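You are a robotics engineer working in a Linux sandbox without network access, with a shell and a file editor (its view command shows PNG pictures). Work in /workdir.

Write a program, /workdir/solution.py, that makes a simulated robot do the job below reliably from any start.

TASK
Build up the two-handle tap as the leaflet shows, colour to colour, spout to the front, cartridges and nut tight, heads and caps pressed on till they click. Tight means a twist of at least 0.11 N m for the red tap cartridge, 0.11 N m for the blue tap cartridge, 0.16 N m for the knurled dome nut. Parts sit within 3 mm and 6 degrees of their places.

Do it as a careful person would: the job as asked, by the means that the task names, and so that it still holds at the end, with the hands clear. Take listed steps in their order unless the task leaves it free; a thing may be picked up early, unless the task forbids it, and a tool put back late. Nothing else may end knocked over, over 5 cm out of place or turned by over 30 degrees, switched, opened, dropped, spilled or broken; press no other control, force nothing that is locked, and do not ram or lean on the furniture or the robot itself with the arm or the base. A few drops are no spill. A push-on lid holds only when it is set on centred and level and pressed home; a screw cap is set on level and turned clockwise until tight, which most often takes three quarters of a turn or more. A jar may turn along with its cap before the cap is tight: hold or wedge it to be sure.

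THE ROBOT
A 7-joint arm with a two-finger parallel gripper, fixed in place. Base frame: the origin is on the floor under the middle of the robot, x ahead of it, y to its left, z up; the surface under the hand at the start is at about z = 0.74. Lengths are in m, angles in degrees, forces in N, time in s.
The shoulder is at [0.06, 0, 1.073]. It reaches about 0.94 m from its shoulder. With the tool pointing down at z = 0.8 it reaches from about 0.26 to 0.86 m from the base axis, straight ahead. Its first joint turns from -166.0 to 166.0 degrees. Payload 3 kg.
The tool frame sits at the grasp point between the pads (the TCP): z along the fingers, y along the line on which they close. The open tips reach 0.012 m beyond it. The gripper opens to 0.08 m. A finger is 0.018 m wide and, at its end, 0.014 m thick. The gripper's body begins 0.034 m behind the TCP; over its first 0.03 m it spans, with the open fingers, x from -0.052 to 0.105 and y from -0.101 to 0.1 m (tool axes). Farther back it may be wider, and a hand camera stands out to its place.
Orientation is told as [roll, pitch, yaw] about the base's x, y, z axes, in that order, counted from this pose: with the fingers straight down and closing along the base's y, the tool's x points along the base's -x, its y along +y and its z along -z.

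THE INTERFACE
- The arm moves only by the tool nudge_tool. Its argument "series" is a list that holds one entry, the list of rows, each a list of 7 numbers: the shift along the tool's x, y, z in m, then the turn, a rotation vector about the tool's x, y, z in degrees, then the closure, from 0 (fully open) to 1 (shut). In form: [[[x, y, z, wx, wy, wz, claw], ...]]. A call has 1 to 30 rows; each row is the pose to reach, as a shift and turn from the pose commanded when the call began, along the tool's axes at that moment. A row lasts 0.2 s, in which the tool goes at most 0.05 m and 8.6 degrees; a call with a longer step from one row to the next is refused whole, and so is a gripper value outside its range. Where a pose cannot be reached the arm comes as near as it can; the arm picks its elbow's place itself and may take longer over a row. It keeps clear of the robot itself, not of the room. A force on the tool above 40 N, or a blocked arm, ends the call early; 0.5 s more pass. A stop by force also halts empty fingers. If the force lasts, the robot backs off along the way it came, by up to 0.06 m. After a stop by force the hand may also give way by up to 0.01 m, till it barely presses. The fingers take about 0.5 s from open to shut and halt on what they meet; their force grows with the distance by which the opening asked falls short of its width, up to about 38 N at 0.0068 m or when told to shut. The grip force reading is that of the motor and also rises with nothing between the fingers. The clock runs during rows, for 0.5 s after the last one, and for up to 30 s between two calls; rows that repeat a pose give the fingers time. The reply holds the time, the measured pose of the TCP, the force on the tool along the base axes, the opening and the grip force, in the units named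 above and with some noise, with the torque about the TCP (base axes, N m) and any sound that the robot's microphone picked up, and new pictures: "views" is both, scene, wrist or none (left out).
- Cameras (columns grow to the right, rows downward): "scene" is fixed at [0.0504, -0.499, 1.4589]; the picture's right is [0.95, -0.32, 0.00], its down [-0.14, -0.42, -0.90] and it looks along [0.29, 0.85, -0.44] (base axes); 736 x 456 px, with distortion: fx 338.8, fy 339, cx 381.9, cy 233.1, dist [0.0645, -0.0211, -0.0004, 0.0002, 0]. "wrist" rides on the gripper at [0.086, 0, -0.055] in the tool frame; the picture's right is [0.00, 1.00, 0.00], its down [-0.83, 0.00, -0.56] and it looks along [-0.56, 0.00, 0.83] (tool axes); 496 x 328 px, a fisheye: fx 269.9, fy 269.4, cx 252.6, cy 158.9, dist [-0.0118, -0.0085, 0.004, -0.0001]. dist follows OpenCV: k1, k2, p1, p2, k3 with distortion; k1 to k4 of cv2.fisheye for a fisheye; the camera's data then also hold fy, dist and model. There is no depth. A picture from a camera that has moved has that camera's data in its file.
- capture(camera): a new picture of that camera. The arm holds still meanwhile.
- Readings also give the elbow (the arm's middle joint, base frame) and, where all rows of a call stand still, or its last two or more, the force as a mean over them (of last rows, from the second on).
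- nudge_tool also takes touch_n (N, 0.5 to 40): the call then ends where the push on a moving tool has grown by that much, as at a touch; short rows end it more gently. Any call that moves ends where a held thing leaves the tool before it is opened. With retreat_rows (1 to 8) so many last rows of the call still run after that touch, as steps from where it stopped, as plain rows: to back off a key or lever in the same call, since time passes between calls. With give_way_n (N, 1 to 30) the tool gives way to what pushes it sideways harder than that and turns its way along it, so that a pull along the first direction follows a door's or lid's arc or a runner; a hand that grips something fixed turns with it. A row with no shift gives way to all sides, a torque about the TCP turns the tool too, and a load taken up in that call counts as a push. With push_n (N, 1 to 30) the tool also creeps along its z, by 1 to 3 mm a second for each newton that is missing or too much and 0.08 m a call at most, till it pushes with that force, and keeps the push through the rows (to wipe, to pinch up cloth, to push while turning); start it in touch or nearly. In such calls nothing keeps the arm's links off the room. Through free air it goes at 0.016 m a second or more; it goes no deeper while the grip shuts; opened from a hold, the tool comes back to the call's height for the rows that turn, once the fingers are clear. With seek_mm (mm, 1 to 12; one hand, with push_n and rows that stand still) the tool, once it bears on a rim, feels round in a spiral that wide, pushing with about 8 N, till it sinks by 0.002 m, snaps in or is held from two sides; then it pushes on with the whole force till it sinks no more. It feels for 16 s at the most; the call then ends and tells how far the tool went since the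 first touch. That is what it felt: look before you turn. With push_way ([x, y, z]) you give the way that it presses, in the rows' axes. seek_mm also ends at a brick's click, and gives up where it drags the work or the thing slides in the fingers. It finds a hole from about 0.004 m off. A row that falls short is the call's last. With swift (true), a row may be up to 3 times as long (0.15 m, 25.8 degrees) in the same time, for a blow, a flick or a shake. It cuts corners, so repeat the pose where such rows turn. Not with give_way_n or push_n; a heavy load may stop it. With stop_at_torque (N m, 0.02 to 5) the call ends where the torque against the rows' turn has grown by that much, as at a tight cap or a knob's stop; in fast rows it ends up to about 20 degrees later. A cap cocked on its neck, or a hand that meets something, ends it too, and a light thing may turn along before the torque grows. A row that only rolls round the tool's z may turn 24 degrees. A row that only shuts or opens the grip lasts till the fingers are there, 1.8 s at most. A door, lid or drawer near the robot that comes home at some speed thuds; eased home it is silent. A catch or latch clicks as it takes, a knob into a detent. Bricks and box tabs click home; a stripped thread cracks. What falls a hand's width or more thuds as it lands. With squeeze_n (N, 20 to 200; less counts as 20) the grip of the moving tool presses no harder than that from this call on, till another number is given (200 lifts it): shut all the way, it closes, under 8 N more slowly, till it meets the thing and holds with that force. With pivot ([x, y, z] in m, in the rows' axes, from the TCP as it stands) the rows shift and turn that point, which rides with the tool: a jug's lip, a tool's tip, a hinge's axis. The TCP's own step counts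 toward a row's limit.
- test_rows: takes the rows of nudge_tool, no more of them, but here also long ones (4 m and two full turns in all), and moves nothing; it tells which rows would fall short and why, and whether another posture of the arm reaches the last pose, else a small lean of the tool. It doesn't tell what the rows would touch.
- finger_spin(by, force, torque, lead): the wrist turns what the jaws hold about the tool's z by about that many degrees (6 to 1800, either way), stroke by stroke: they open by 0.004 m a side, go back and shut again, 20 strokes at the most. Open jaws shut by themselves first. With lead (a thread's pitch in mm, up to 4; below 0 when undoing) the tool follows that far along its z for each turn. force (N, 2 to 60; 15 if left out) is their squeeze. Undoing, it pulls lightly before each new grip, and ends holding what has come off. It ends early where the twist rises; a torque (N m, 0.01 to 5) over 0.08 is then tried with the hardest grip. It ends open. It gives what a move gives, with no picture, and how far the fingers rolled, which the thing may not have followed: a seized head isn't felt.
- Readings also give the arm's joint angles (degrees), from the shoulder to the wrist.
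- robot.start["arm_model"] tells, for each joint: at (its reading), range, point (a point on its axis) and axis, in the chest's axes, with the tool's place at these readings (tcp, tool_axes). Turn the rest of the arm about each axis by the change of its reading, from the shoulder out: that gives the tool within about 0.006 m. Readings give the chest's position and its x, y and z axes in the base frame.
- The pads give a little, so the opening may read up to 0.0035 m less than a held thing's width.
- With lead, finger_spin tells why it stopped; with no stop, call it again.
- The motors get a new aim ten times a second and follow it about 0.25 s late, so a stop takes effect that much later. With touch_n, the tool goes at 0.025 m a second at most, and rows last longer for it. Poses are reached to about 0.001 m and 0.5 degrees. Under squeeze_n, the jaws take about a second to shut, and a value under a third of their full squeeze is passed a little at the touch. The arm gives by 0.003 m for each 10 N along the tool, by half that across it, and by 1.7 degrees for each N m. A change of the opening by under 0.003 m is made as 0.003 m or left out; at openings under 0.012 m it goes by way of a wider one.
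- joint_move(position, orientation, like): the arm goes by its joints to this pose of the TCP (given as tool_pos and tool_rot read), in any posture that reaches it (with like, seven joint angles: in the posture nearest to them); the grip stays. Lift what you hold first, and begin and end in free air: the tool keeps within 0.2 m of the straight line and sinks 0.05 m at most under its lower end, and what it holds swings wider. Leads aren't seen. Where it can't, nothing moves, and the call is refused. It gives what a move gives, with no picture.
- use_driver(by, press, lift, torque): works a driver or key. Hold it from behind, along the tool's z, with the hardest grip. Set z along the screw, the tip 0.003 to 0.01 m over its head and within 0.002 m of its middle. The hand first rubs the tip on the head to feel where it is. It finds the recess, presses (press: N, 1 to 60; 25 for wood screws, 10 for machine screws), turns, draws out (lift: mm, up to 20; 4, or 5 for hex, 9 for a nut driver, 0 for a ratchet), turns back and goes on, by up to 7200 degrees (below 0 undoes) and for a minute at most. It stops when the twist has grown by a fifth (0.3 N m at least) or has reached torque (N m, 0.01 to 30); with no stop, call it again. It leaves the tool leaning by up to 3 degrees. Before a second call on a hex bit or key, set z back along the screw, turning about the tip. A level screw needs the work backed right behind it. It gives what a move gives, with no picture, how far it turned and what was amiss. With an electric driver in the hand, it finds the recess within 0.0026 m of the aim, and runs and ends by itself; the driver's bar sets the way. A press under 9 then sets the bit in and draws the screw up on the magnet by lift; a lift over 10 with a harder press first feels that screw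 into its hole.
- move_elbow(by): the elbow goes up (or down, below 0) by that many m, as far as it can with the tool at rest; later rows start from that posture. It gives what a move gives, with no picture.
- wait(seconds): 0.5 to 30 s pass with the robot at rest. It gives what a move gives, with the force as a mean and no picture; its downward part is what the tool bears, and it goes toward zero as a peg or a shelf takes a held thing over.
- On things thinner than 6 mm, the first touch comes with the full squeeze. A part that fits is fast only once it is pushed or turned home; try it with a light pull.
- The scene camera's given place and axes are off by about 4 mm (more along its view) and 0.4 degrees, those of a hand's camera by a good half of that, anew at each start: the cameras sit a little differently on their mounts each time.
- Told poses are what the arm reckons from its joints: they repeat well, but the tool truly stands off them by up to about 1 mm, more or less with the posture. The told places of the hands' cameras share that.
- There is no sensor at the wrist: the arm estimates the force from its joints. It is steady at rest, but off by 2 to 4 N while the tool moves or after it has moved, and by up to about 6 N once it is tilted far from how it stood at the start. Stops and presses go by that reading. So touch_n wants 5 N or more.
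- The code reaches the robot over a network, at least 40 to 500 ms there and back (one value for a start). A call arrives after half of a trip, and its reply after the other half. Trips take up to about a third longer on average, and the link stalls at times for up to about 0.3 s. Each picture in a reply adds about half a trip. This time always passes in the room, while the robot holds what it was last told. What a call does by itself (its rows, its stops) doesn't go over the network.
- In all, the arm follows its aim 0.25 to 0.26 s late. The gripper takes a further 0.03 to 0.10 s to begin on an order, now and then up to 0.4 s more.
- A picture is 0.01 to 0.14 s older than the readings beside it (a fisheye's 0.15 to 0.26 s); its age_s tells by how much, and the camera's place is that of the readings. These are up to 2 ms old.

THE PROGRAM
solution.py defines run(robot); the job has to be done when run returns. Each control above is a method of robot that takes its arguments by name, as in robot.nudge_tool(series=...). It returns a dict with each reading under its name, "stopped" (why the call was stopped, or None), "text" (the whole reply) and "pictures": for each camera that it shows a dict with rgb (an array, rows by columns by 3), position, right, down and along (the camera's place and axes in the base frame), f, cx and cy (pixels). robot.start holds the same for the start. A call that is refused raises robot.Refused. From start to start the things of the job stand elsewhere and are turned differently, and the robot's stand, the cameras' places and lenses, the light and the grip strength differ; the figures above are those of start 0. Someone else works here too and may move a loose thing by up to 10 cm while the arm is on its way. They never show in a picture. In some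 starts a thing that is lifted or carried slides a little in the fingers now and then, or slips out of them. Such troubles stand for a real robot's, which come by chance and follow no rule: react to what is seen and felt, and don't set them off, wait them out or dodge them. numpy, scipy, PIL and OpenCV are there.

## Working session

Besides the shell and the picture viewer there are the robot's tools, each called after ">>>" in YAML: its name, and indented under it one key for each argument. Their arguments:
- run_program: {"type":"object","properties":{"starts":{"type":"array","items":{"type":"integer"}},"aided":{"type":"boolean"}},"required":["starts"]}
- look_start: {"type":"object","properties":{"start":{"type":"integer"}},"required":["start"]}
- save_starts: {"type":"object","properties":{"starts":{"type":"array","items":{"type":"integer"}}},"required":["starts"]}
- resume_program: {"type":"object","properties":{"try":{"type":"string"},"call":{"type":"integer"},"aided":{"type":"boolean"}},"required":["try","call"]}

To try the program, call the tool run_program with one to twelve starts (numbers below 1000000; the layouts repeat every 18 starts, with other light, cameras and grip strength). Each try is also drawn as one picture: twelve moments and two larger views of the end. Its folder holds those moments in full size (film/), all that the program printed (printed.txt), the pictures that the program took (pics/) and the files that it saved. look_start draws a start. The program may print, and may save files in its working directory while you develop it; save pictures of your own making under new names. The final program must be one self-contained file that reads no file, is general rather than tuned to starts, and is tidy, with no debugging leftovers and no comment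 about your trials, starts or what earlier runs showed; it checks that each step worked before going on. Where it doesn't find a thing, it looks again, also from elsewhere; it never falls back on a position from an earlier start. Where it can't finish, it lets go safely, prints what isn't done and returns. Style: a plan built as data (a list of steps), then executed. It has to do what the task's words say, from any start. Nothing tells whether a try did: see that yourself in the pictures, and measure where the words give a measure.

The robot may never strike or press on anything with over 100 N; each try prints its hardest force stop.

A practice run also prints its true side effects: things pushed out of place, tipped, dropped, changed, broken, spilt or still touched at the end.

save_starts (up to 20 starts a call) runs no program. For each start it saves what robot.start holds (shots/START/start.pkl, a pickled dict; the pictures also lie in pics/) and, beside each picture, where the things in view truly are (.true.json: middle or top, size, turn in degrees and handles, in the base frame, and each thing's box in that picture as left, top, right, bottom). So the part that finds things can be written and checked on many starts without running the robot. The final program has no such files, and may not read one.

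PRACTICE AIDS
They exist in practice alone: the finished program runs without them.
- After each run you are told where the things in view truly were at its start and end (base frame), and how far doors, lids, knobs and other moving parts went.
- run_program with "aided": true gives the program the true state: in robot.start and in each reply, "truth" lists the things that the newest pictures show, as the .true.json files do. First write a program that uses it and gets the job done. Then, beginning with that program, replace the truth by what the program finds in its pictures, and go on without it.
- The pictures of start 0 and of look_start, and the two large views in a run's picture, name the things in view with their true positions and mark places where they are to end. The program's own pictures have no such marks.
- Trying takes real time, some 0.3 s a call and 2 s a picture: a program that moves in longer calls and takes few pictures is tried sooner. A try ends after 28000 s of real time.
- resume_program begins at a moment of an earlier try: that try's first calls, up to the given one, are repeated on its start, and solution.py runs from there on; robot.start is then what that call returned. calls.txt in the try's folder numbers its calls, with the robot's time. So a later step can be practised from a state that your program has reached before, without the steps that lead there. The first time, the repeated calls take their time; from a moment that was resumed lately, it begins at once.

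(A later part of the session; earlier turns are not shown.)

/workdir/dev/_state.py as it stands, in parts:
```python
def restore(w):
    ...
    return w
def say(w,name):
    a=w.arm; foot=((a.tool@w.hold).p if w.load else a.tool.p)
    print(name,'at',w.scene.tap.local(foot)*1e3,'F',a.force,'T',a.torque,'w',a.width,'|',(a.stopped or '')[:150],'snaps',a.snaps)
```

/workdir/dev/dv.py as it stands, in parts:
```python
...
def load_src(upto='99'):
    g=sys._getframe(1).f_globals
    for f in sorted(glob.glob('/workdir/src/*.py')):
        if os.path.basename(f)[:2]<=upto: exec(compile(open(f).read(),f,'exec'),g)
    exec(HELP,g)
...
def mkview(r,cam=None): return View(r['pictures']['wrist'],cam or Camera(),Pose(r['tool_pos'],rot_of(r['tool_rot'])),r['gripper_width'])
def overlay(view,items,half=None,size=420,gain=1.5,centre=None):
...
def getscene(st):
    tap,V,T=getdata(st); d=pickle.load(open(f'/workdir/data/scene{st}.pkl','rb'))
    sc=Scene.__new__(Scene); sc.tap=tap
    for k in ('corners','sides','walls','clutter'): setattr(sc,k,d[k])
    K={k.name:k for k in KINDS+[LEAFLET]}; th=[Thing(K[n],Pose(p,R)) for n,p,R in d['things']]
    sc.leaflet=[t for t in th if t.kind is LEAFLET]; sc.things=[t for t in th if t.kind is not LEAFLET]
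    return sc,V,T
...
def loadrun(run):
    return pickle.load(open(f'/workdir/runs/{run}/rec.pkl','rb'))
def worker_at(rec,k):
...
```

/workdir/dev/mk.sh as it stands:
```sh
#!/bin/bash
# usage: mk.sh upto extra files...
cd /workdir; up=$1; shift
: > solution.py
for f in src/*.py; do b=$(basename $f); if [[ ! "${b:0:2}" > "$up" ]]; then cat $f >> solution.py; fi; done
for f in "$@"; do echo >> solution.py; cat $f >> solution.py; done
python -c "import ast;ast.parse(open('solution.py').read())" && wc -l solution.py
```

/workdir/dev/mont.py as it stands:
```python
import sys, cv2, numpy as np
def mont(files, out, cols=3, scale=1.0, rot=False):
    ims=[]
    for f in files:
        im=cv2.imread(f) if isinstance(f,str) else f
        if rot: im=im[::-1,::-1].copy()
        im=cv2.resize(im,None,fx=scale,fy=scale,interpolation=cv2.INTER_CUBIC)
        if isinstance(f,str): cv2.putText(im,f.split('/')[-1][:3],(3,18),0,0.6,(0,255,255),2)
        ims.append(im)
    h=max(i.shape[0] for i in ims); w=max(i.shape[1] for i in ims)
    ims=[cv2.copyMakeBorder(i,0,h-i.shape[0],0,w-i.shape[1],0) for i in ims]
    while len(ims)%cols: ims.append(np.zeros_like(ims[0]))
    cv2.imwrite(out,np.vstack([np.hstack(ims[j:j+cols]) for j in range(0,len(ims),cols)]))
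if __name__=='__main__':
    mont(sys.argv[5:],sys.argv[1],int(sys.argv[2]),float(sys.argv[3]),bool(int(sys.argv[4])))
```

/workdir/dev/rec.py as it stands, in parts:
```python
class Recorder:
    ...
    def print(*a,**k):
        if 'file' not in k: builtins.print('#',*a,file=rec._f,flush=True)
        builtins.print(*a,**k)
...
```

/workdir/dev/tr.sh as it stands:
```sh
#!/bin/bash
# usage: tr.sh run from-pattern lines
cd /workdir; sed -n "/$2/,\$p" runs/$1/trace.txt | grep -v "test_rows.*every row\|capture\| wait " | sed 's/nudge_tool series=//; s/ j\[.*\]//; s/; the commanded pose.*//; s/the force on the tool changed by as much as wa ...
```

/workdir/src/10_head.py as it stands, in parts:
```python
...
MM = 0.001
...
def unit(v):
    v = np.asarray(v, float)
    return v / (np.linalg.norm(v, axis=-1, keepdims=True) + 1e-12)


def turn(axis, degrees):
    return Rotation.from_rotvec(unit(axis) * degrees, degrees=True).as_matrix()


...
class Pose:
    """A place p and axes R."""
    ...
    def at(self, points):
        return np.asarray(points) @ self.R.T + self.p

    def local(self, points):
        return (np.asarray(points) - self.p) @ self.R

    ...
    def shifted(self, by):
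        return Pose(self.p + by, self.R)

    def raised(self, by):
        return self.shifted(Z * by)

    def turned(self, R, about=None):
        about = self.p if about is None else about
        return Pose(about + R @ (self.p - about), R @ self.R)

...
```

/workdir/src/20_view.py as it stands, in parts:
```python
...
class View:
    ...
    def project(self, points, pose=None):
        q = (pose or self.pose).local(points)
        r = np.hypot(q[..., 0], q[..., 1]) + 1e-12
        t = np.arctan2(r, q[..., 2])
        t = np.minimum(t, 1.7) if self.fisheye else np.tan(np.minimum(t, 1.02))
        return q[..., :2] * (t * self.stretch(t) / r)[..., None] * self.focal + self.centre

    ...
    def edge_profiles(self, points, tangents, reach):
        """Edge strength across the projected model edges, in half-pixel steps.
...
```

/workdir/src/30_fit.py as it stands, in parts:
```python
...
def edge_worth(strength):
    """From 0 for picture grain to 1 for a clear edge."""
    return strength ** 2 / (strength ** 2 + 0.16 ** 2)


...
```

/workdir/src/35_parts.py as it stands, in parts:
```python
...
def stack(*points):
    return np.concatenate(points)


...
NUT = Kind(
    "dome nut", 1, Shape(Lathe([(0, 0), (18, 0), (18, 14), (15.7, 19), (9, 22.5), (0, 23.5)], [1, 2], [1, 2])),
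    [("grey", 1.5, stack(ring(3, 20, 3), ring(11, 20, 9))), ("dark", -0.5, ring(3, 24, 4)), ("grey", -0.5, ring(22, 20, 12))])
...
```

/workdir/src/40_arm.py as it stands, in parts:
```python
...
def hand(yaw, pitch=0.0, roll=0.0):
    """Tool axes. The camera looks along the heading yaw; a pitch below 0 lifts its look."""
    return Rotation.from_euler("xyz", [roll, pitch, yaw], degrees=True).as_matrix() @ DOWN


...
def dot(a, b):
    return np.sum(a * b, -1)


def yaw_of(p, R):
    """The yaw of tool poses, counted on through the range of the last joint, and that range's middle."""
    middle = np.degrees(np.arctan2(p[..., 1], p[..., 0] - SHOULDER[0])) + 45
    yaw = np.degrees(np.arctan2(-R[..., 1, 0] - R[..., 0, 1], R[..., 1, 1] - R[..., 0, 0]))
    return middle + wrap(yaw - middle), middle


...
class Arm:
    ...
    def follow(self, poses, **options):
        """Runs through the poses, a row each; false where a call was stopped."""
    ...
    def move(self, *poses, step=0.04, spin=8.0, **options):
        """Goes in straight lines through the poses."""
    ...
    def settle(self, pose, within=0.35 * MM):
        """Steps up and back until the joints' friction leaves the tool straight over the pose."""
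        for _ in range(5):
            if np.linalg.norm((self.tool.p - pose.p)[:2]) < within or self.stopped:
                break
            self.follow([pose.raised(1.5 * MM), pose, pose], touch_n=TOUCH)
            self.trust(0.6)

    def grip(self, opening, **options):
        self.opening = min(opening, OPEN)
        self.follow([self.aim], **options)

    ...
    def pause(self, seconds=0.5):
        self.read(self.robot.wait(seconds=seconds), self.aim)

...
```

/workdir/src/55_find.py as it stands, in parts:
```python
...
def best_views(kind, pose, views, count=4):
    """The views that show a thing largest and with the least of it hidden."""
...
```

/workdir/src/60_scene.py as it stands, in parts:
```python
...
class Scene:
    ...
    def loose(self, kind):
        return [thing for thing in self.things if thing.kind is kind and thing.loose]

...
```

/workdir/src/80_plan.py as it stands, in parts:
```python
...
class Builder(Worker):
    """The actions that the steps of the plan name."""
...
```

```bash
cd /workdir; dev/tr.sh 024_start9 "screw_on dome nut" 60; tail -25 runs/024_start9/calls.txt | cut -c1-160; cat shots/0/pics/*wrist*.true.json 2>/dev/null | head -c 1500
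```

```text
# >> screw_on dome nut@0 [694s]
# >> insert dome nut@0 [694s]
# >> take dome nut grip(c0.3 w36 lean0 roll0)  [694s]
179 1rows claw0.42 t1004.2 p[0.4009, 0.5752, 0.8678] r[-0.1, 0.0, 97.8] F[-2.3, -0.1, 1.6] Tz-0.11 w0.0456
181 1rows claw0.42 t1005.6 p[0.4005, 0.5752, 0.8743] r[-0.1, 0.0, 97.8] F[-2.0, 0.2, 1.6] Tz-0.11 w0.0456 
182 6rows claw0.42 t1007.7 p[0.1907, 0.497, 0.8736] r[-0.4, -0.3, 102.6] F[-1.4, 0.4, 2.5] Tz-0.02 w0.0456 
183 1rows claw0.42 t1008.8 p[0.1908, 0.4996, 0.8437] r[0.2, 0.1, 102.5] F[-0.5, 0.1, 2.6] Tz-0.05 w0.0456 
  refine dome nut n1 fit 0.35 d[2.27 3.96 0.  ] turn 0.0
187 2rows claw0.42 t1012.5 p[0.2012, 0.4542, 0.8191] r[-0.1, 0.2, 103.0] F[-1.4, 0.7, 1.3] Tz-0.03 w0.0456 
  refine dome nut n2 fit 0.34 d[-0.01  0.15  0.  ] turn 0.0
190 5rows claw0.42 touch_n=8 t1018.0 p[0.2029, 0.4582, 0.7598] r[0.0, 0.2, 102.8] F[-0.5, 0.4, 1.4] Tz0.04 w0.0456 
191 3rows claw0.42 touch_n=8 t1019.5 p[0.2025, 0.4582, 0.7545] r[0.0, 0.2, 102.9] F[-0.6, 0.5, 1.5] Tz-0.11 w0.0456 
192 3rows claw0.42 touch_n=8 t1020.9 p[0.203, 0.4587, 0.7536] r[0.0, 0.2, 102.9] F[-0.5, -0.1, 1.6] Tz-0.03 w0.0456 
193 1rows claw1.00 squeeze_n=200 t1022.6 p[0.2034, 0.4586, 0.7537] r[0.2, -0.2, 102.8] F[-0.1, 0.3, 1.9] Tz0.01 w0.0355
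  refine dome nut n1 fit 0.20 d[ 0.27 -1.19  0.57] turn 1.8
197 2rows claw1.00 touch_n=20.0 t1028.6 p[0.2031, 0.4579, 0.8234] r[0.2, -0.1, 102.8] F[-0.8, -0.2, 1.5] Tz-0.02 w0.0355 
198 1rows claw1.00 t1029.6 p[0.2024, 0.4582, 0.8538] r[-0.1, 0.1, 102.9] F[-0.7, 0.1, 0.2] Tz-0.12 w0.0355 
199 6rows claw1.00 t1031.6 p[0.4023, 0.5738, 0.8807] r[0.2, -0.3, 82.5] F[0.8, -0.4, 1.6] Tz-0.09 w0.0355 
# >> check_hold [716s]
  refine dome nut n1 fit 0.23 d[-0.24 -1.82 -1.07] turn 0.2
#   slid dome nut [ 0.29 -0.    1.59] [ 0.   -1.57  0.  ]
202 1rows claw1.00 touch_n=8 t1035.0 p[0.4016, 0.5734, 0.865] r[0.1, -0.3, 82.6] F[-0.5, -0.4, 0.5] Tz-0.08 w0.0355 
203 3rows claw1.00 touch_n=8 t1036.5 p[0.4014, 0.5735, 0.8653] r[0.1, -0.3, 82.6] F[0.0, -0.6, 0.8] Tz-0.02 w0.0355 
204 3rows claw1.00 touch_n=8 t1037.9 p[0.4007, 0.5744, 0.8651] r[0.2, -0.3, 82.6] F[-0.6, -0.9, 0.6] Tz-0.14 w0.0355 
205 3rows claw1.00 touch_n=8 t1039.4 p[0.4011, 0.5737, 0.8639] r[0.2, -0.3, 82.6] F[-0.1, -0.6, 0.9] Tz-0.04 w0.0355 
206 5rows claw1.00 touch_n=6 t1041.1 p[0.4015, 0.5742, 0.8604] r[0.1, -0.3, 82.6] F[-1.0, -1.1, 1.4] Tz-0.13 w0.0355 stopped in row 4: touch
#   foot dome nut [  0.39   0.21 106.7 ] [-1.  -1.1  1.4]
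207 8rows claw1.00 push_n=10 push_way=[0.0052359638314195805, -0.0017453044413689098, 0.9999847691815928] seek_mm=4 t1047.5 p[0.4008, 0.5751, 0.8572] r[0.1, 0.2, 82.7] F[-1.2, -0.4, 0.8] Tz-0.09 w0.0347 | stopped in row 
#   seek [ -0.33   0.98 103.5 ] stopped in row 8: it sank and bears again, or is held from t
208 3rows claw1.00 touch_n=6 t1048.8 p[0.4008, 0.5751, 0.8572] r[0.1, 0.2, 82.7] F[-1.3, -0.5, 0.8] Tz-0.09 w0.0347 stopped in row 3: touch
#   foot dome nut [ -0.33   0.98 103.5 ] [-1.3 -0.5  0.8]
209 8rows claw1.00 push_n=10 push_way=[-0.0034906514152237313, -0.0017453177327606349, 0.9999923845803571] seek_mm=4 t1053.0 p[0.4008, 0.5751, 0.8572] r[-0.1, -0.2, 82.7] F[-0.9, 0.1, 0.0] Tz-0.09 w0.0347 | stopped in ro
#   seek [ -0.27   1.07 103.5 ] stopped in row 8: it sank and bears again, or is held from t
210 3rows claw1.00 touch_n=6 t1054.3 p[0.4008, 0.5751, 0.8572] r[-0.1, -0.2, 82.7] F[-1.3, -0.6, 0.7] Tz-0.09 w0.0347 stopped in row 3: touch
#   foot dome nut [ -0.27   1.07 103.5 ] [-1.3 -0.6  0.7]
211 8rows claw1.00 push_n=10 push_way=[0.0034906514152237313, 0.0017453177327606349, 0.9999923845803571] seek_mm=4 t1059.9 p[0.4008, 0.5751, 0.8571] r[0.0, -0.5, 83.3] F[-0.8, -0.5, 0.8] Tz-0.02 w0.0347 | stopped in row 
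#   seek [ -0.28   1.15 103.4 ] stopped in row 8: it sank and bears again, or is held from t
650 1012.5 s nudge_tool
651 1013.8 s wait
652 1014.2 s capture
653 1018.0 s nudge_tool
654 1019.5 s nudge_tool
655 1020.9 s nudge_tool
656 1022.6 s nudge_tool
657 1024.0 s wait
658 1024.3 s capture
659 1024.8 s test_rows
660 1028.6 s nudge_tool
661 1029.6 s nudge_tool
662 1031.6 s nudge_tool
663 1033.0 s wait
664 1033.4 s capture
665 1035.0 s nudge_tool
666 1036.5 s nudge_tool
667 1037.9 s nudge_tool
668 1039.4 s nudge_tool
669 1041.1 s nudge_tool
670 1047.5 s nudge_tool
671 1048.8 s nudge_tool
672 1053.0 s nudge_tool
673 1054.3 s nudge_tool
674 1059.9 s nudge_tool
{"time_s": 0.0, "things": [{"name": "base ring", "centre": [0.293, 0.201, 0.744], "size": [0.05, 0.05, 0.008], "yaw": -57.0, "tilt": 0, "foot_top_z": [0.74, 0.748], "box": [407, -80, 455, -32]}, {"name": "valve shroud", "centre": [0.327, 0.34, 0.756], "size": [0.041, 0.041, 0.032], "yaw": -67.0, "tilt": 0, "foot_top_z": [0.74, 0.772], "box": [469, -35, 511, 12]}, {"name": "base ring", "centre": [0.243, 0.266, 0.744], "size": [0.05, 0.05, 0.008], "yaw": 96.0, "tilt": 0, "foot_top_z": [0.74, 0.748], "box": [434, -95, 486, -42]}, {"name": "valve shroud", "centre": [0.418, 0.266, 0.756], "size": [0.041, 0.041, 0.032], "yaw": -172.0, "tilt": 0, "foot_top_z": [0.74, 0.772], "box": [440, 7, 476, 43]}, {"name": "glide ring", "centre": [0.578, -0.02, 0.742], "size": [0.036, 0.036, 0.005], "yaw": -141.0, "tilt": 0, "foot_top_z": [0.74, 0.745], "box": [272, 87, 296, 110]}, {"name": "glide ring", "centre": [0.563, 0.048, 0.742], "size": [0.036, 0.036, 0.005], "yaw": -69.0, "tilt": 0, "foot_top_z": [0.74, 0.745], "box": [316, 79, 341, 103]}, {"name": "swivel spout", "centre": [0.861, -0.102, 0.755], "size": [0.036, 0.196, 0.08], "yaw":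 70.0, "tilt": 90, "foot_top_z": [0.733, 0.777], "box": [189, 212, 286, 246]}, {"name": "red tap cartridge", "centre": [0.481, 0.353, 0.77], "size": [0.024, 0.024, 0.054], "yaw": -45.0, "tilt": 0, "foot_top_z": [0.743, 0.797], "box": [479, 61, 501, 81]}, {"name": "red tap head", "centre": [0.502, 0.0, 0.754], "size": [0.044, 0.044, 0.028], "yaw": -24.0, "til
```

View /workdir/start0/pics/000_scene.png

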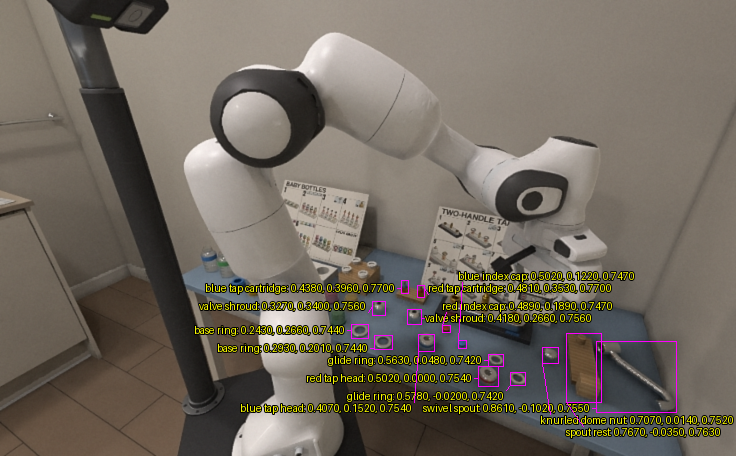

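```bash
cd /workdir; python - <<'E'
import json,glob
for f in glob.glob('shots/0/pics/*wrist*.true.json'):
    for t in json.load(open(f))['things']: print(t['name'],t['size'],t['foot_top_z'])
E
python - <<'E'
import pickle
D=pickle.load(open('/workdir/runs/024_start9/rec.pkl','rb'))['dump']
print([(d[0],d[1]) for d in D[-8:]])
E
python dev/state.py 024_start9 207
cat >> dev/_state.py <<'E'
def truth(w,*names):
    r=w.arm.robot.capture(camera='wrist')
    tr=r['truth']; tr=tr['things'] if isinstance(tr,dict) else tr
    for t in tr:
        if any(n in t['name'] for n in names): print('  TRUE',t['name'],w.scene.tap.local(np.array(t['centre']))*1e3,'foot',round((t['foot_top_z'][0]-0.74)*1e3,1),'yaw',t['yaw'],'tilt',t['tilt'])
E
sed -i 's/^def say(w,name):/def truth(w,*names):\n    r=w.arm.robot.capture(camera="wrist")\n    tr=r["truth"]; tr=tr["things"] if isinstance(tr,dict) else tr\n    for t in tr:\n        if any(n in t["name"] for n in names): print("  TRUE",t["name"],w.scene.tap.local(np.array(t["centre"]))*1e3,"foot",round((t["foot_top_z"][0]-0.74)*1e3,1),"yaw",t["yaw"],"tilt",t["tilt"])\ndef say(w,name):/' dev/state.py
cat > dev/t1.py <<'E'
def run(robot):
    b=restore(Builder(robot)); arm=b.arm
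    truth(b,'nut')
    arm.opening=0
    p=arm.aim
    for k in range(10):
        y=yaw_of(arm.aim.p,arm.aim.R)[0]
        arm.grip(0,squeeze_n=20)
        q=arm.aim
        arm.follow([q.turned(turn(Z,-20*i)) for i in range(1,7)],stop_at_torque=0.35)
        say(b,f'stroke{k}')
        arm.grip(0.046)
        arm.follow([q.turned(turn(Z,-20*i)) for i in range(5,-1,-1)])
        truth(b,'nut')
E
dev/mk.sh 99 dev/hook.py dev/_state.py dev/t1.py dev/rec.py
```

```text
base ring [0.05, 0.05, 0.008] [0.74, 0.748]
valve shroud [0.041, 0.041, 0.032] [0.74, 0.772]
base ring [0.05, 0.05, 0.008] [0.74, 0.748]
valve shroud [0.041, 0.041, 0.032] [0.74, 0.772]
glide ring [0.036, 0.036, 0.005] [0.74, 0.745]
glide ring [0.036, 0.036, 0.005] [0.74, 0.745]
swivel spout [0.036, 0.196, 0.08] [0.733, 0.777]
red tap cartridge [0.024, 0.024, 0.054] [0.743, 0.797]
red tap head [0.044, 0.044, 0.028] [0.74, 0.768]
red index cap [0.022, 0.022, 0.014] [0.74, 0.755]
blue tap cartridge [0.024, 0.024, 0.054] [0.743, 0.797]
blue tap head [0.044, 0.044, 0.028] [0.74, 0.768]
blue index cap [0.022, 0.022, 0.014] [0.74, 0.755]
knurled dome nut [0.036, 0.036, 0.024] [0.74, 0.763]
spout rest [0.06, 0.212, 0.046] [0.74, 0.786]
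[('/confirm', 177), ('/lay', 177), ('screw_on', 177), ('insert', 177), ('take', 178), ('/take', 195), ('check_hold', 199), ('/check_hold', 201)]
state from /check_hold 201 []
1769 solution.py
```

>>> resume_program:
  try: "024_start9"
  call: 670
  aided: true

```text
start 9: the program ran to its end; ended at 1130 s after 51 calls; force stops 0; side effects: none; picture: runs/025_start9/film.png
truly, at the start (base frame, m): base ring middle [0.115, 0.661, 0.744], turned 121.0 degrees; valve shroud middle [0.104, 0.4, 0.756], turned -104.0 degrees; base ring middle [0.075, 0.508, 0.744], turned -149.0 degrees; valve shroud middle [0.192, 0.478, 0.756], turned -11.0 degrees; glide ring middle [0.414, 0.439, 0.742], turned 171.0 degrees; glide ring middle [0.516, 0.404, 0.742], turned 10.0 degrees; swivel spout middle [0.666, 0.502, 0.794], turned -10.0 degrees; red tap cartridge middle [0.215, 0.571, 0.77], turned 2.0 degrees; red tap head middle [0.356, 0.363, 0.754], turned 15.0 degrees; red index cap middle [0.298, 0.468, 0.747], turned 130.0 degrees; blue tap cartridge middle [0.155, 0.569, 0.77], turned 2.0 degrees; blue tap head middle [0.279, 0.392, 0.754], turned 11.0 degrees; blue index cap middle [0.352, 0.458, 0.747], turned -14.0 degrees; knurled dome nut middle [0.48, 0.464, 0.752], turned -96.0 degrees
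truly, at the end (base frame, m): base ring middle [0.311, 0.574, 0.788], turned -179.0 degrees; valve shroud middle [0.49, 0.575, 0.808], turned 166.0 degrees; base ring middle [0.491, 0.575, 0.788], turned 80.0 degrees; valve shroud middle [0.311, 0.575, 0.808], turned 9.0 degrees; glide ring middle [0.4, 0.575, 0.832], turned -138.0 degrees; glide ring middle [0.4, 0.575, 0.787], turned 20.0 degrees; swivel spout middle [0.399, 0.494, 0.827], turned -1.0 degrees; red tap cartridge middle [0.31, 0.575, 0.813], turned 35.0 degrees; red tap head middle [0.101, 0.415, 0.754], turned 65.0 degrees; red index cap middle [0.298, 0.468, 0.747], turned 130.0 degrees; blue tap cartridge middle [0.49, 0.575, 0.813], turned -25.0 degrees; blue tap head middle [0.279, 0.392, 0.754], turned 11.0 degrees; blue index cap middle [0.48, 0.435, 0.747], turned -24.0 degrees; knurled dome nut middle [0.4, 0.575, 0.851], turned 157.0 degrees; tap leaflet middle [0.393, 0.737, 0.873], turned -1.0 degrees; valve block middle [0.185, 0.57, 0.748], turned 2.0 degrees
  TRUE knurled dome nut [ -1.08   1.06 117.41] foot 105.0 yaw -81.0 tilt 0
stroke0 at [  0.3   -0.08 102.9 ] F [-1.6 -7.9  4.3] T [ 0.16 -0.41 -0.02] w 0.0347 |  snaps 0
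  TRUE knurled dome nut [ -1.08   1.06 116.41] foot 105.0 yaw 159.0 tilt 0
stroke1 at [  0.26  -0.45 102.5 ] F [-0.8 -8.4  3.6] T [ 0.25 -0.24  0.11] w 0.0347 |  snaps 0
  TRUE knurled dome nut [ -1.08   1.06 116.41] foot 104.0 yaw 38.0 tilt 0
stroke2 at [  0.54  -0.33 102.5 ] F [-1.  -6.1  2.4] T [-0.02 -0.27  0.03] w 0.0347 |  snaps 0
  TRUE knurled dome nut [ -1.08   1.06 115.41] foot 103.0 yaw -83.0 tilt 0
stroke3 at [  0.26  -0.24 102.3 ] F [-1.2 -6.9  1.4] T [ 0.07 -0.23  0.01] w 0.0347 |  snaps 0
  TRUE knurled dome nut [ -1.08   1.06 114.41] foot 103.0 yaw 157.0 tilt 0
stroke4 at [  0.6   -0.24 102.5 ] F [-0.8 -6.8  2.5] T [ 0.21 -0.27 -0.07] w 0.0347 |  snaps 0
  TRUE knurled dome nut [ -1.08   1.06 114.41] foot 102.0 yaw 37.0 tilt 0
stroke5 at [  0.91  -0.58 102.8 ] F [-0.7 -6.   3.5] T [ 0.   -0.28 -0.04] w 0.0347 |  snaps 0
  TRUE knurled dome nut [ -1.08   1.06 113.41] foot 102.0 yaw -84.0 tilt 0
stroke6 at [  0.58  -0.46 102.5 ] F [-2.4 -7.2  3.5] T [ 0.25 -0.35 -0.11] w 0.0347 |  snaps 0
  TRUE knurled dome nut [ -1.08   1.06 113.41] foot 101.0 yaw 157.0 tilt 0
stroke7 at [  1.1   -0.74 102.7 ] F [ 1.7 -5.6  3.1] T [ 0.09 -0.19 -0.06] w 0.0347 |  snaps 0
  TRUE knurled dome nut [ -1.08   1.06 112.41] foot 100.0 yaw 36.0 tilt 0
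stroke8 at [  0.71  -0.62 102.4 ] F [-0.6 -5.6  1.9] T [-0.05 -0.26 -0.12] w 0.0347 |  snaps 0
  TRUE knurled dome nut [ -1.08   1.06 112.41] foot 100.0 yaw -83.0 tilt 0
stroke9 at [  0.62  -0.36 102.6 ] F [-1.8 -7.4  3.9] T [ 0.17 -0.28 -0.11] w 0.0347 |  snaps 0
  TRUE knurled dome nut [ -1.08   1.06 111.41] foot 99.0 yaw 157.0 tilt 0
```

```bash
cd /workdir; tail -2 runs/025_start9/calls.txt; python dev/state.py 024_start9 207; cat > dev/t1.py <<'E'
def run(robot):
    b=restore(Builder(robot)); arm=b.arm
    arm.opening=0.046
    tap=b.scene.tap
    q=Pose([0.4003,0.5748,0.74+0.099+0.0145],hand(yaw_of(arm.aim.p,arm.aim.R)[0]))
    arm.move(q)
    for k in range(14):
        arm.settle(q,0.5*MM)
        arm.grip(0,squeeze_n=20)
        t0=arm.torque[2]
        q2=q.raised(-0.58*MM) if k<9 else q
        arm.follow([q2.turned(turn(Z,-10*i)) for i in range(1,13)],stop_at_torque=0.35)
        print(k,'turned',round(yaw_of(q.p,q.R)[0]-yaw_of(arm.tool.p,arm.tool.R)[0]),'F',arm.force,'T',t0,arm.torque[2],'w',arm.width,(arm.stopped or '')[:90],[l for l in arm.text.split('\n') if 'heard' in l])
        q=q2
        arm.grip(0.046)
        arm.move(q)
        if k>6: truth(b,'nut')
E
dev/mk.sh 99 dev/hook.py dev/_state.py dev/t1.py dev/rec.py
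```

```text
720 1129.3 s nudge_tool
721 1129.7 s capture
state from /check_hold 201 []
1772 solution.py
```

>>> resume_program:
  try: "025_start9"
  call: 721
  aided: true

```text
start 9: the program ran to its end; ended at 1280 s after 70 calls; force stops 0; side effects: none; picture: runs/026_start9/film.png
truly, at the start (base frame, m): base ring middle [0.115, 0.661, 0.744], turned 121.0 degrees; valve shroud middle [0.104, 0.4, 0.756], turned -104.0 degrees; base ring middle [0.075, 0.508, 0.744], turned -149.0 degrees; valve shroud middle [0.192, 0.478, 0.756], turned -11.0 degrees; glide ring middle [0.414, 0.439, 0.742], turned 171.0 degrees; glide ring middle [0.516, 0.404, 0.742], turned 10.0 degrees; swivel spout middle [0.666, 0.502, 0.794], turned -10.0 degrees; red tap cartridge middle [0.215, 0.571, 0.77], turned 2.0 degrees; red tap head middle [0.356, 0.363, 0.754], turned 15.0 degrees; red index cap middle [0.298, 0.468, 0.747], turned 130.0 degrees; blue tap cartridge middle [0.155, 0.569, 0.77], turned 2.0 degrees; blue tap head middle [0.279, 0.392, 0.754], turned 11.0 degrees; blue index cap middle [0.352, 0.458, 0.747], turned -14.0 degrees; knurled dome nut middle [0.48, 0.464, 0.752], turned -96.0 degrees
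truly, at the end (base frame, m): base ring middle [0.311, 0.574, 0.788], turned -179.0 degrees; valve shroud middle [0.49, 0.575, 0.808], turned 166.0 degrees; base ring middle [0.491, 0.575, 0.788], turned 80.0 degrees; valve shroud middle [0.311, 0.575, 0.808], turned 9.0 degrees; glide ring middle [0.4, 0.575, 0.832], turned 173.0 degrees; glide ring middle [0.4, 0.575, 0.787], turned 18.0 degrees; swivel spout middle [0.392, 0.495, 0.828], turned -6.0 degrees; red tap cartridge middle [0.31, 0.575, 0.813], turned 35.0 degrees; red tap head middle [0.101, 0.415, 0.754], turned 65.0 degrees; red index cap middle [0.298, 0.468, 0.747], turned 130.0 degrees; blue tap cartridge middle [0.49, 0.575, 0.813], turned -25.0 degrees; blue tap head middle [0.279, 0.392, 0.754], turned 11.0 degrees; blue index cap middle [0.48, 0.435, 0.747], turned -24.0 degrees; knurled dome nut middle [0.4, 0.575, 0.846], turned -79.0 degrees; tap leaflet middle [0.393, 0.737, 0.873], turned -1.0 degrees; valve block middle [0.185, 0.57, 0.748], turned 2.0 degrees
0 turned 120 F [ 1.3 -2.5  3.2] T 0.05 -0.01 w 0.0347  []
1 turned 120 F [ 0.3 -2.6  4. ] T -0.08 -0.1 w 0.0347  []
2 turned 120 F [ 2.1 -1.8  2.3] T 0.07 -0.13 w 0.0347  []
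3 turned 120 F [ 1.5 -2.   1.7] T 0.0 0.1 w 0.0347  []
4 turned 120 F [ 2.1 -4.9  2.1] T -0.01 -0.05 w 0.0347  []
5 turned 120 F [ 1.  -2.2  2.7] T -0.1 0.03 w 0.0347  []
6 turned 120 F [ 1.1 -3.5  2.3] T -0.14 0.02 w 0.0347  []
7 turned 119 F [ 0.2 -1.6  1.9] T 0.05 0.19 w 0.0351  []
  TRUE knurled dome nut [ -1.08   1.06 106.41] foot 95.0 yaw -79.0 tilt 0
8 turned 120 F [ 1.2 -2.2  4.6] T 0.05 0.17 w 0.0351  []
  TRUE knurled dome nut [ -1.08   1.06 106.41] foot 95.0 yaw -79.0 tilt 0
9 turned 31 F [-0.5 -0.9  1.2] T -0.05 0.0 w 0.0355 stopped in row 5: the torque grew by the amount asked; the commanded pose is now the measu []
  TRUE knurled dome nut [ -1.08   1.06 106.41] foot 95.0 yaw -78.0 tilt 0
10 turned 28 F [-1.5  1.1  2.9] T -0.09 -0.07 w 0.0347 stopped in row 4: the torque grew by the amount asked; the commanded pose is now the measu []
  TRUE knurled dome nut [ -1.08   1.06 106.41] foot 95.0 yaw -79.0 tilt 0
11 turned 120 F [ 0.2 -1.8  2. ] T 0.05 0.19 w 0.0351  []
  TRUE knurled dome nut [ -1.08   1.06 106.41] foot 95.0 yaw -79.0 tilt 0
12 turned 68 F [-1.6 -1.8  2.3] T -0.01 -0.09 w 0.0359 stopped in row 9: the torque grew by the amount asked; the commanded pose is now the measu []
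  TRUE knurled dome nut [ -1.08   1.06 106.41] foot 95.0 yaw -78.0 tilt 0
13 turned 4 F [-1.9 -0.8  3.1] T -0.18 0.1 w 0.0355 stopped in row 2: the torque grew by the amount asked; the commanded pose is now the measu []
  TRUE knurled dome nut [ -1.08   1.06 106.41] foot 95.0 yaw -79.0 tilt 0
```

```bash
cd /workdir; tail -1 runs/026_start9/calls.txt; cat > dev/t1.py <<'E'
def run(robot):
    b=restore(Builder(robot)); arm=b.arm
    arm.opening=0.046
    q=arm.aim
    def sweep(sq,sign,n,step):
        arm.grip(0,squeeze_n=sq); arm.pause(); t0=arm.torque[2]; out=[]
        for i in range(1,n+1):
            arm.follow([q.turned(turn(Z,sign*step*i))]); out.append(f'{arm.torque[2]-t0:.2f}/{arm.width*1e3:.1f}'+('!' if 'heard' in arm.text else ''))
        print(sq,sign,' '.join(out)); arm.grip(0.046); arm.move(q); truth(b,'nut','spout')
    sweep(20,-1,12,4)
    sweep(200,-1,16,4)
    sweep(20,1,10,4)
    sweep(200,1,10,4)
E
dev/mk.sh 99 dev/hook.py dev/_state.py dev/t1.py dev/rec.py
```

```text
791 1279.7 s capture
1768 solution.py
```

>>> resume_program:
  try: "026_start9"
  call: 791
  aided: true

```text
start 9: the program ran to its end; ended at 1360 s after 68 calls; force stops 0; side effects: none; picture: runs/027_start9/film.png
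truly, at the start (base frame, m): base ring middle [0.115, 0.661, 0.744], turned 121.0 degrees; valve shroud middle [0.104, 0.4, 0.756], turned -104.0 degrees; base ring middle [0.075, 0.508, 0.744], turned -149.0 degrees; valve shroud middle [0.192, 0.478, 0.756], turned -11.0 degrees; glide ring middle [0.414, 0.439, 0.742], turned 171.0 degrees; glide ring middle [0.516, 0.404, 0.742], turned 10.0 degrees; swivel spout middle [0.666, 0.502, 0.794], turned -10.0 degrees; red tap cartridge middle [0.215, 0.571, 0.77], turned 2.0 degrees; red tap head middle [0.356, 0.363, 0.754], turned 15.0 degrees; red index cap middle [0.298, 0.468, 0.747], turned 130.0 degrees; blue tap cartridge middle [0.155, 0.569, 0.77], turned 2.0 degrees; blue tap head middle [0.279, 0.392, 0.754], turned 11.0 degrees; blue index cap middle [0.352, 0.458, 0.747], turned -14.0 degrees; knurled dome nut middle [0.48, 0.464, 0.752], turned -96.0 degrees
truly, at the end (base frame, m): base ring middle [0.311, 0.574, 0.788], turned -179.0 degrees; valve shroud middle [0.49, 0.575, 0.808], turned 166.0 degrees; base ring middle [0.491, 0.575, 0.788], turned 80.0 degrees; valve shroud middle [0.311, 0.575, 0.808], turned 9.0 degrees; glide ring middle [0.4, 0.574, 0.832], turned -179.0 degrees; glide ring middle [0.4, 0.576, 0.787], turned 21.0 degrees; swivel spout middle [0.402, 0.494, 0.827], turned 1.0 degrees; red tap cartridge middle [0.31, 0.575, 0.813], turned 35.0 degrees; red tap head middle [0.101, 0.415, 0.754], turned 65.0 degrees; red index cap middle [0.298, 0.468, 0.747], turned 130.0 degrees; blue tap cartridge middle [0.49, 0.575, 0.813], turned -25.0 degrees; blue tap head middle [0.279, 0.392, 0.754], turned 11.0 degrees; blue index cap middle [0.48, 0.435, 0.747], turned -24.0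 degrees; knurled dome nut middle [0.4, 0.575, 0.847], turned -5.0 degrees; tap leaflet middle [0.393, 0.737, 0.873], turned -1.0 degrees; valve block middle [0.185, 0.57, 0.748], turned 2.0 degrees
20 -1 0.14/35.5 0.05/35.9 0.02/35.9 0.03/35.9 -0.15/35.5 -0.09/35.1 0.00/34.7 0.06/35.5 0.18/35.5 0.10/35.9 -0.10/35.9 -0.12/35.5
  TRUE swivel spout [ -8.92 -78.96  88.41] foot 45.0 yaw -6.0 tilt 1
  TRUE knurled dome nut [ -1.08   1.06 106.41] foot 95.0 yaw -79.0 tilt 0
200 -1 0.39/35.5 0.36/35.5 0.13/35.9 0.08/35.5 0.03/35.5 -0.07/34.7 0.31/34.7 0.55/35.1 0.37/35.5 0.23/35.9 0.11/35.9 0.12/35.5 -0.08/35.1 -0.01/34.7 0.46/34.7 0.29/35.5
  TRUE swivel spout [ -8.92 -78.96  88.41] foot 45.0 yaw -6.0 tilt 1
  TRUE knurled dome nut [ -1.08   1.06 106.41] foot 95.0 yaw -79.0 tilt 0
20 1 -0.23/34.7 -0.25/34.7 -0.17/34.7 -0.15/34.7 -0.12/34.7 -0.17/34.7 -0.09/34.7 -0.02/34.7 -0.04/34.7 0.03/34.7
  TRUE swivel spout [ -1.91 -79.94  87.41] foot 45.0 yaw -1.0 tilt 2
  TRUE knurled dome nut [ -1.08   1.06 107.41] foot 95.0 yaw -44.0 tilt 0
200 1 -0.05/35.5 -0.04/35.5 0.06/35.5 0.14/35.5 0.04/35.5 -0.03/35.5 -0.03/35.5 -0.05/35.5 0.03/35.5 0.01/35.5
  TRUE swivel spout [  1.09 -79.94  87.41] foot 44.0 yaw 1.0 tilt 2
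  TRUE knurled dome nut [ -1.08   1.06 107.41] foot 95.0 yaw -5.0 tilt 0
```

```bash
cd /workdir; cat > dev/n1.py <<'E'
from dv import *
load_src()
rec=loadrun('024_start9')
ims=[]
D=rec['dump']
for k,e in enumerate(D):
    if e[0]=='take' and e[3][0]=='dome nut':
        w=worker_at(rec,k); print(e[:4])
        true={True:[0.480,0.464,0.74],False:None}[e[1]<100]
        nut=w.scene.loose(NUT)[0]
        for j in range(e[2],e[2]+3):
            v=mkview(rec['pics'][j][1],w.arm.camera)
            pose=Pose(true) if true else Pose([0.2034,0.4586,0.74])
            ims.append(overlay(v,[(NUT.shape,pose)],gain=1.2))
            ims.append(overlay(v,[],half=(np.ptp(v.project(pose.at(NUT.shape.skin)),axis=0).max()*0.6+6),centre=v.project(pose.at(NUT.middle)),gain=1.2))
mont(ims,'dev/m.png',4)
E
OMP_NUM_THREADS=1 python dev/n1.py
```

```text
('take', 25, 3, ['dome nut', 'grip(c0.3 w36 lean0 roll0)', ''])
('take', 178, 24, ['dome nut', 'grip(c0.3 w36 lean0 roll0)', ''])
```

View /workdir/dev/m.png

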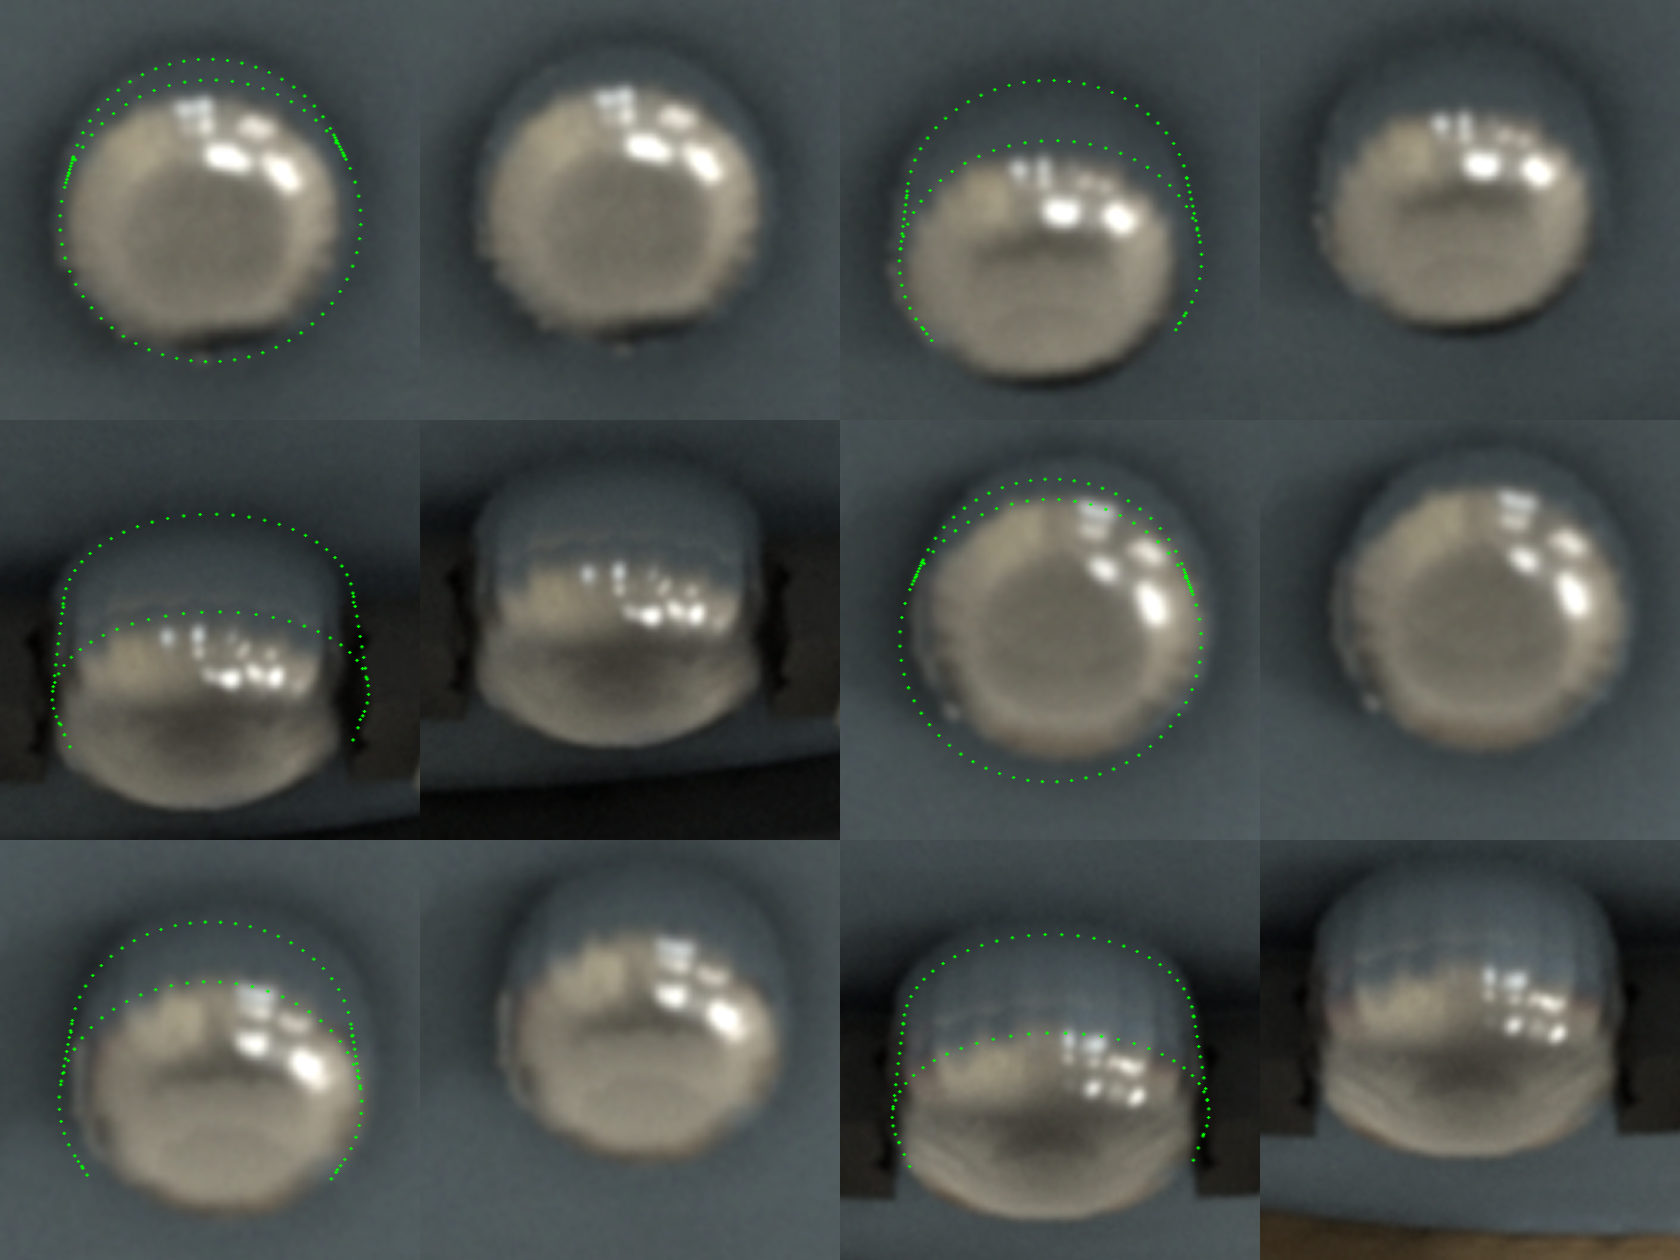

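```bash
cd /workdir; cat > dev/n2.py <<'E'
from dv import *
load_src()
items=[]
for st in range(18):
    sc,V,T=getscene(st)
    T=T['things'] if isinstance(T,dict) else T
    t=[x for x in T if x['name']=='knurled dome nut']
    if not t: print(st,'none'); continue
    c=t[0]['centre']; pose=Pose([c[0],c[1],sc.tap.p[2]])
    items.append((st,pose,best_views(NUT,pose,V,5)))
rec=loadrun('024_start9'); w=worker_at(rec,5)
items.append((99,Pose([0.480,0.464,w.scene.tap.p[2]]),[mkview(rec['pics'][j][1],w.arm.camera) for j in (3,4)]*3))
pickle.dump([(st,p.p,[(v.picture,(v.camera.mount.p,v.camera.mount.R),v.camera.table_tint,(v.tool.p,v.tool.R),v.width) for v in V]) for st,p,V in items],open('/tmp/nut.pkl','wb'))
def contour(P,eye):
    r0,a,z0,b=P*MM
    phi=np.linspace(0,2*np.pi,40,endpoint=False); out=np.stack([np.cos(phi),np.sin(phi),0*phi],1)
    pts=np.zeros((40,3))+[0,0,0.018]
    for _ in range(2):
        d=unit(eye-pts); al=np.arctan2(d[:,2],dot(d,out))/2
        t=np.arctan2(b*np.sin(al),a*np.cos(al))
        pts=out*(r0+a*np.cos(t))[:,None]+Z*(z0+b*np.sin(t))[:,None]
    return pts,unit(np.roll(pts,-1,0)-np.roll(pts,1,0))
P=np.array([3,15,13,10.5]); offs=np.zeros((len(items),2))
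for reach in (4,3,3,2,2,1.5,1.5):
    A=[];G=[];W=[]
    for i,(st,pose,V) in enumerate(items):
        for v in V:
            def pr(P,o):
                q=pose.shifted([*o*MM,0]); p,t=contour(P,q.local(v.pose.p)); return q.at(p),t
            p,t=pr(P,offs[i]); px,n,s,seen=v.edge_profiles(p,t,reach+.5); o=np.linspace(-reach-.5,reach+.5,s.shape[1])
            k=np.clip(s.argmax(1),1,s.shape[1]-2); ii=np.arange(len(p)); l,m,r=s[ii,k-1],s[ii,k],s[ii,k+1]
            g=o[k]+np.clip(0.25*(l-r)/np.minimum(l-2*m+r,-1e-6),-.25,.25)
            J=np.zeros((len(p),4+2*len(items)))
            for j in range(4): J[:,j]=dot(v.project(pr(P+0.01*np.eye(4)[j],offs[i])[0])-px,n)*100
            for j in range(2): J[:,4+2*i+j]=dot(v.project(pr(P,offs[i]+0.01*np.eye(2)[j])[0])-px,n)*100
            A.append(J);G.append(g);W.append(edge_worth(m)*seen/(1+(g/0.7)**2))
    A,G,W=map(np.concatenate,(A,G,W))
    pri=np.r_[[0.3]*4,[2]*(2*len(items))]; x0=np.r_[P-[3,15,13,10.5],offs.ravel()]
    x=np.linalg.solve(A.T*W@A+np.diag(pri),A.T@(W*G)-pri*x0); P=P+x[:4]; offs+=x[4:].reshape(-1,2)
    print(P,np.sqrt(np.average(G**2,weights=W)),W.mean())
print(offs.T)
class S:
    def edges(s,v,p): return contour(P,p.local(v.pose.p))
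mont([overlay(v,[(S(),p.shifted([*o*MM,0]))],size=200) for (st,p,V),o in zip(items,offs) for v in V[:2]],'dev/m.png',8)
E
OMP_NUM_THREADS=1 python dev/n2.py
```

```text
[ 2.71 14.87 14.66  8.52] 0.7289152186492538 0.37577123673341384
[ 2.49 14.98 15.16  7.85] 0.5923564361312367 0.4553610448844339
[ 2.42 15.02 15.35  7.57] 0.5507875548256498 0.48243784466437895
[ 2.4  15.04 15.43  7.48] 0.5349054976545725 0.4925450019650197
[ 2.4  15.05 15.46  7.47] 0.529794720128153 0.49587157549188915
[ 2.43 15.03 15.47  7.5 ] 0.5241237638919128 0.4990059323452417
[ 2.45 15.02 15.48  7.51] 0.5231446449129696 0.49963287207473944
[[ 0.78  0.54  0.58  0.39  1.16  0.04  0.15 -0.13  0.76  0.74 -0.44  0.7  -0.5   0.65  0.8   0.13 -0.03  0.71  1.12]
 [-0.47  0.35 -0.08 -1.37 -0.55  0.12 -0.63  0.76  0.46 -1.86 -0.26 -0.09 -0.87 -0.01 -0.33 -0.42 -0.23 -0.37 -1.06]]
```

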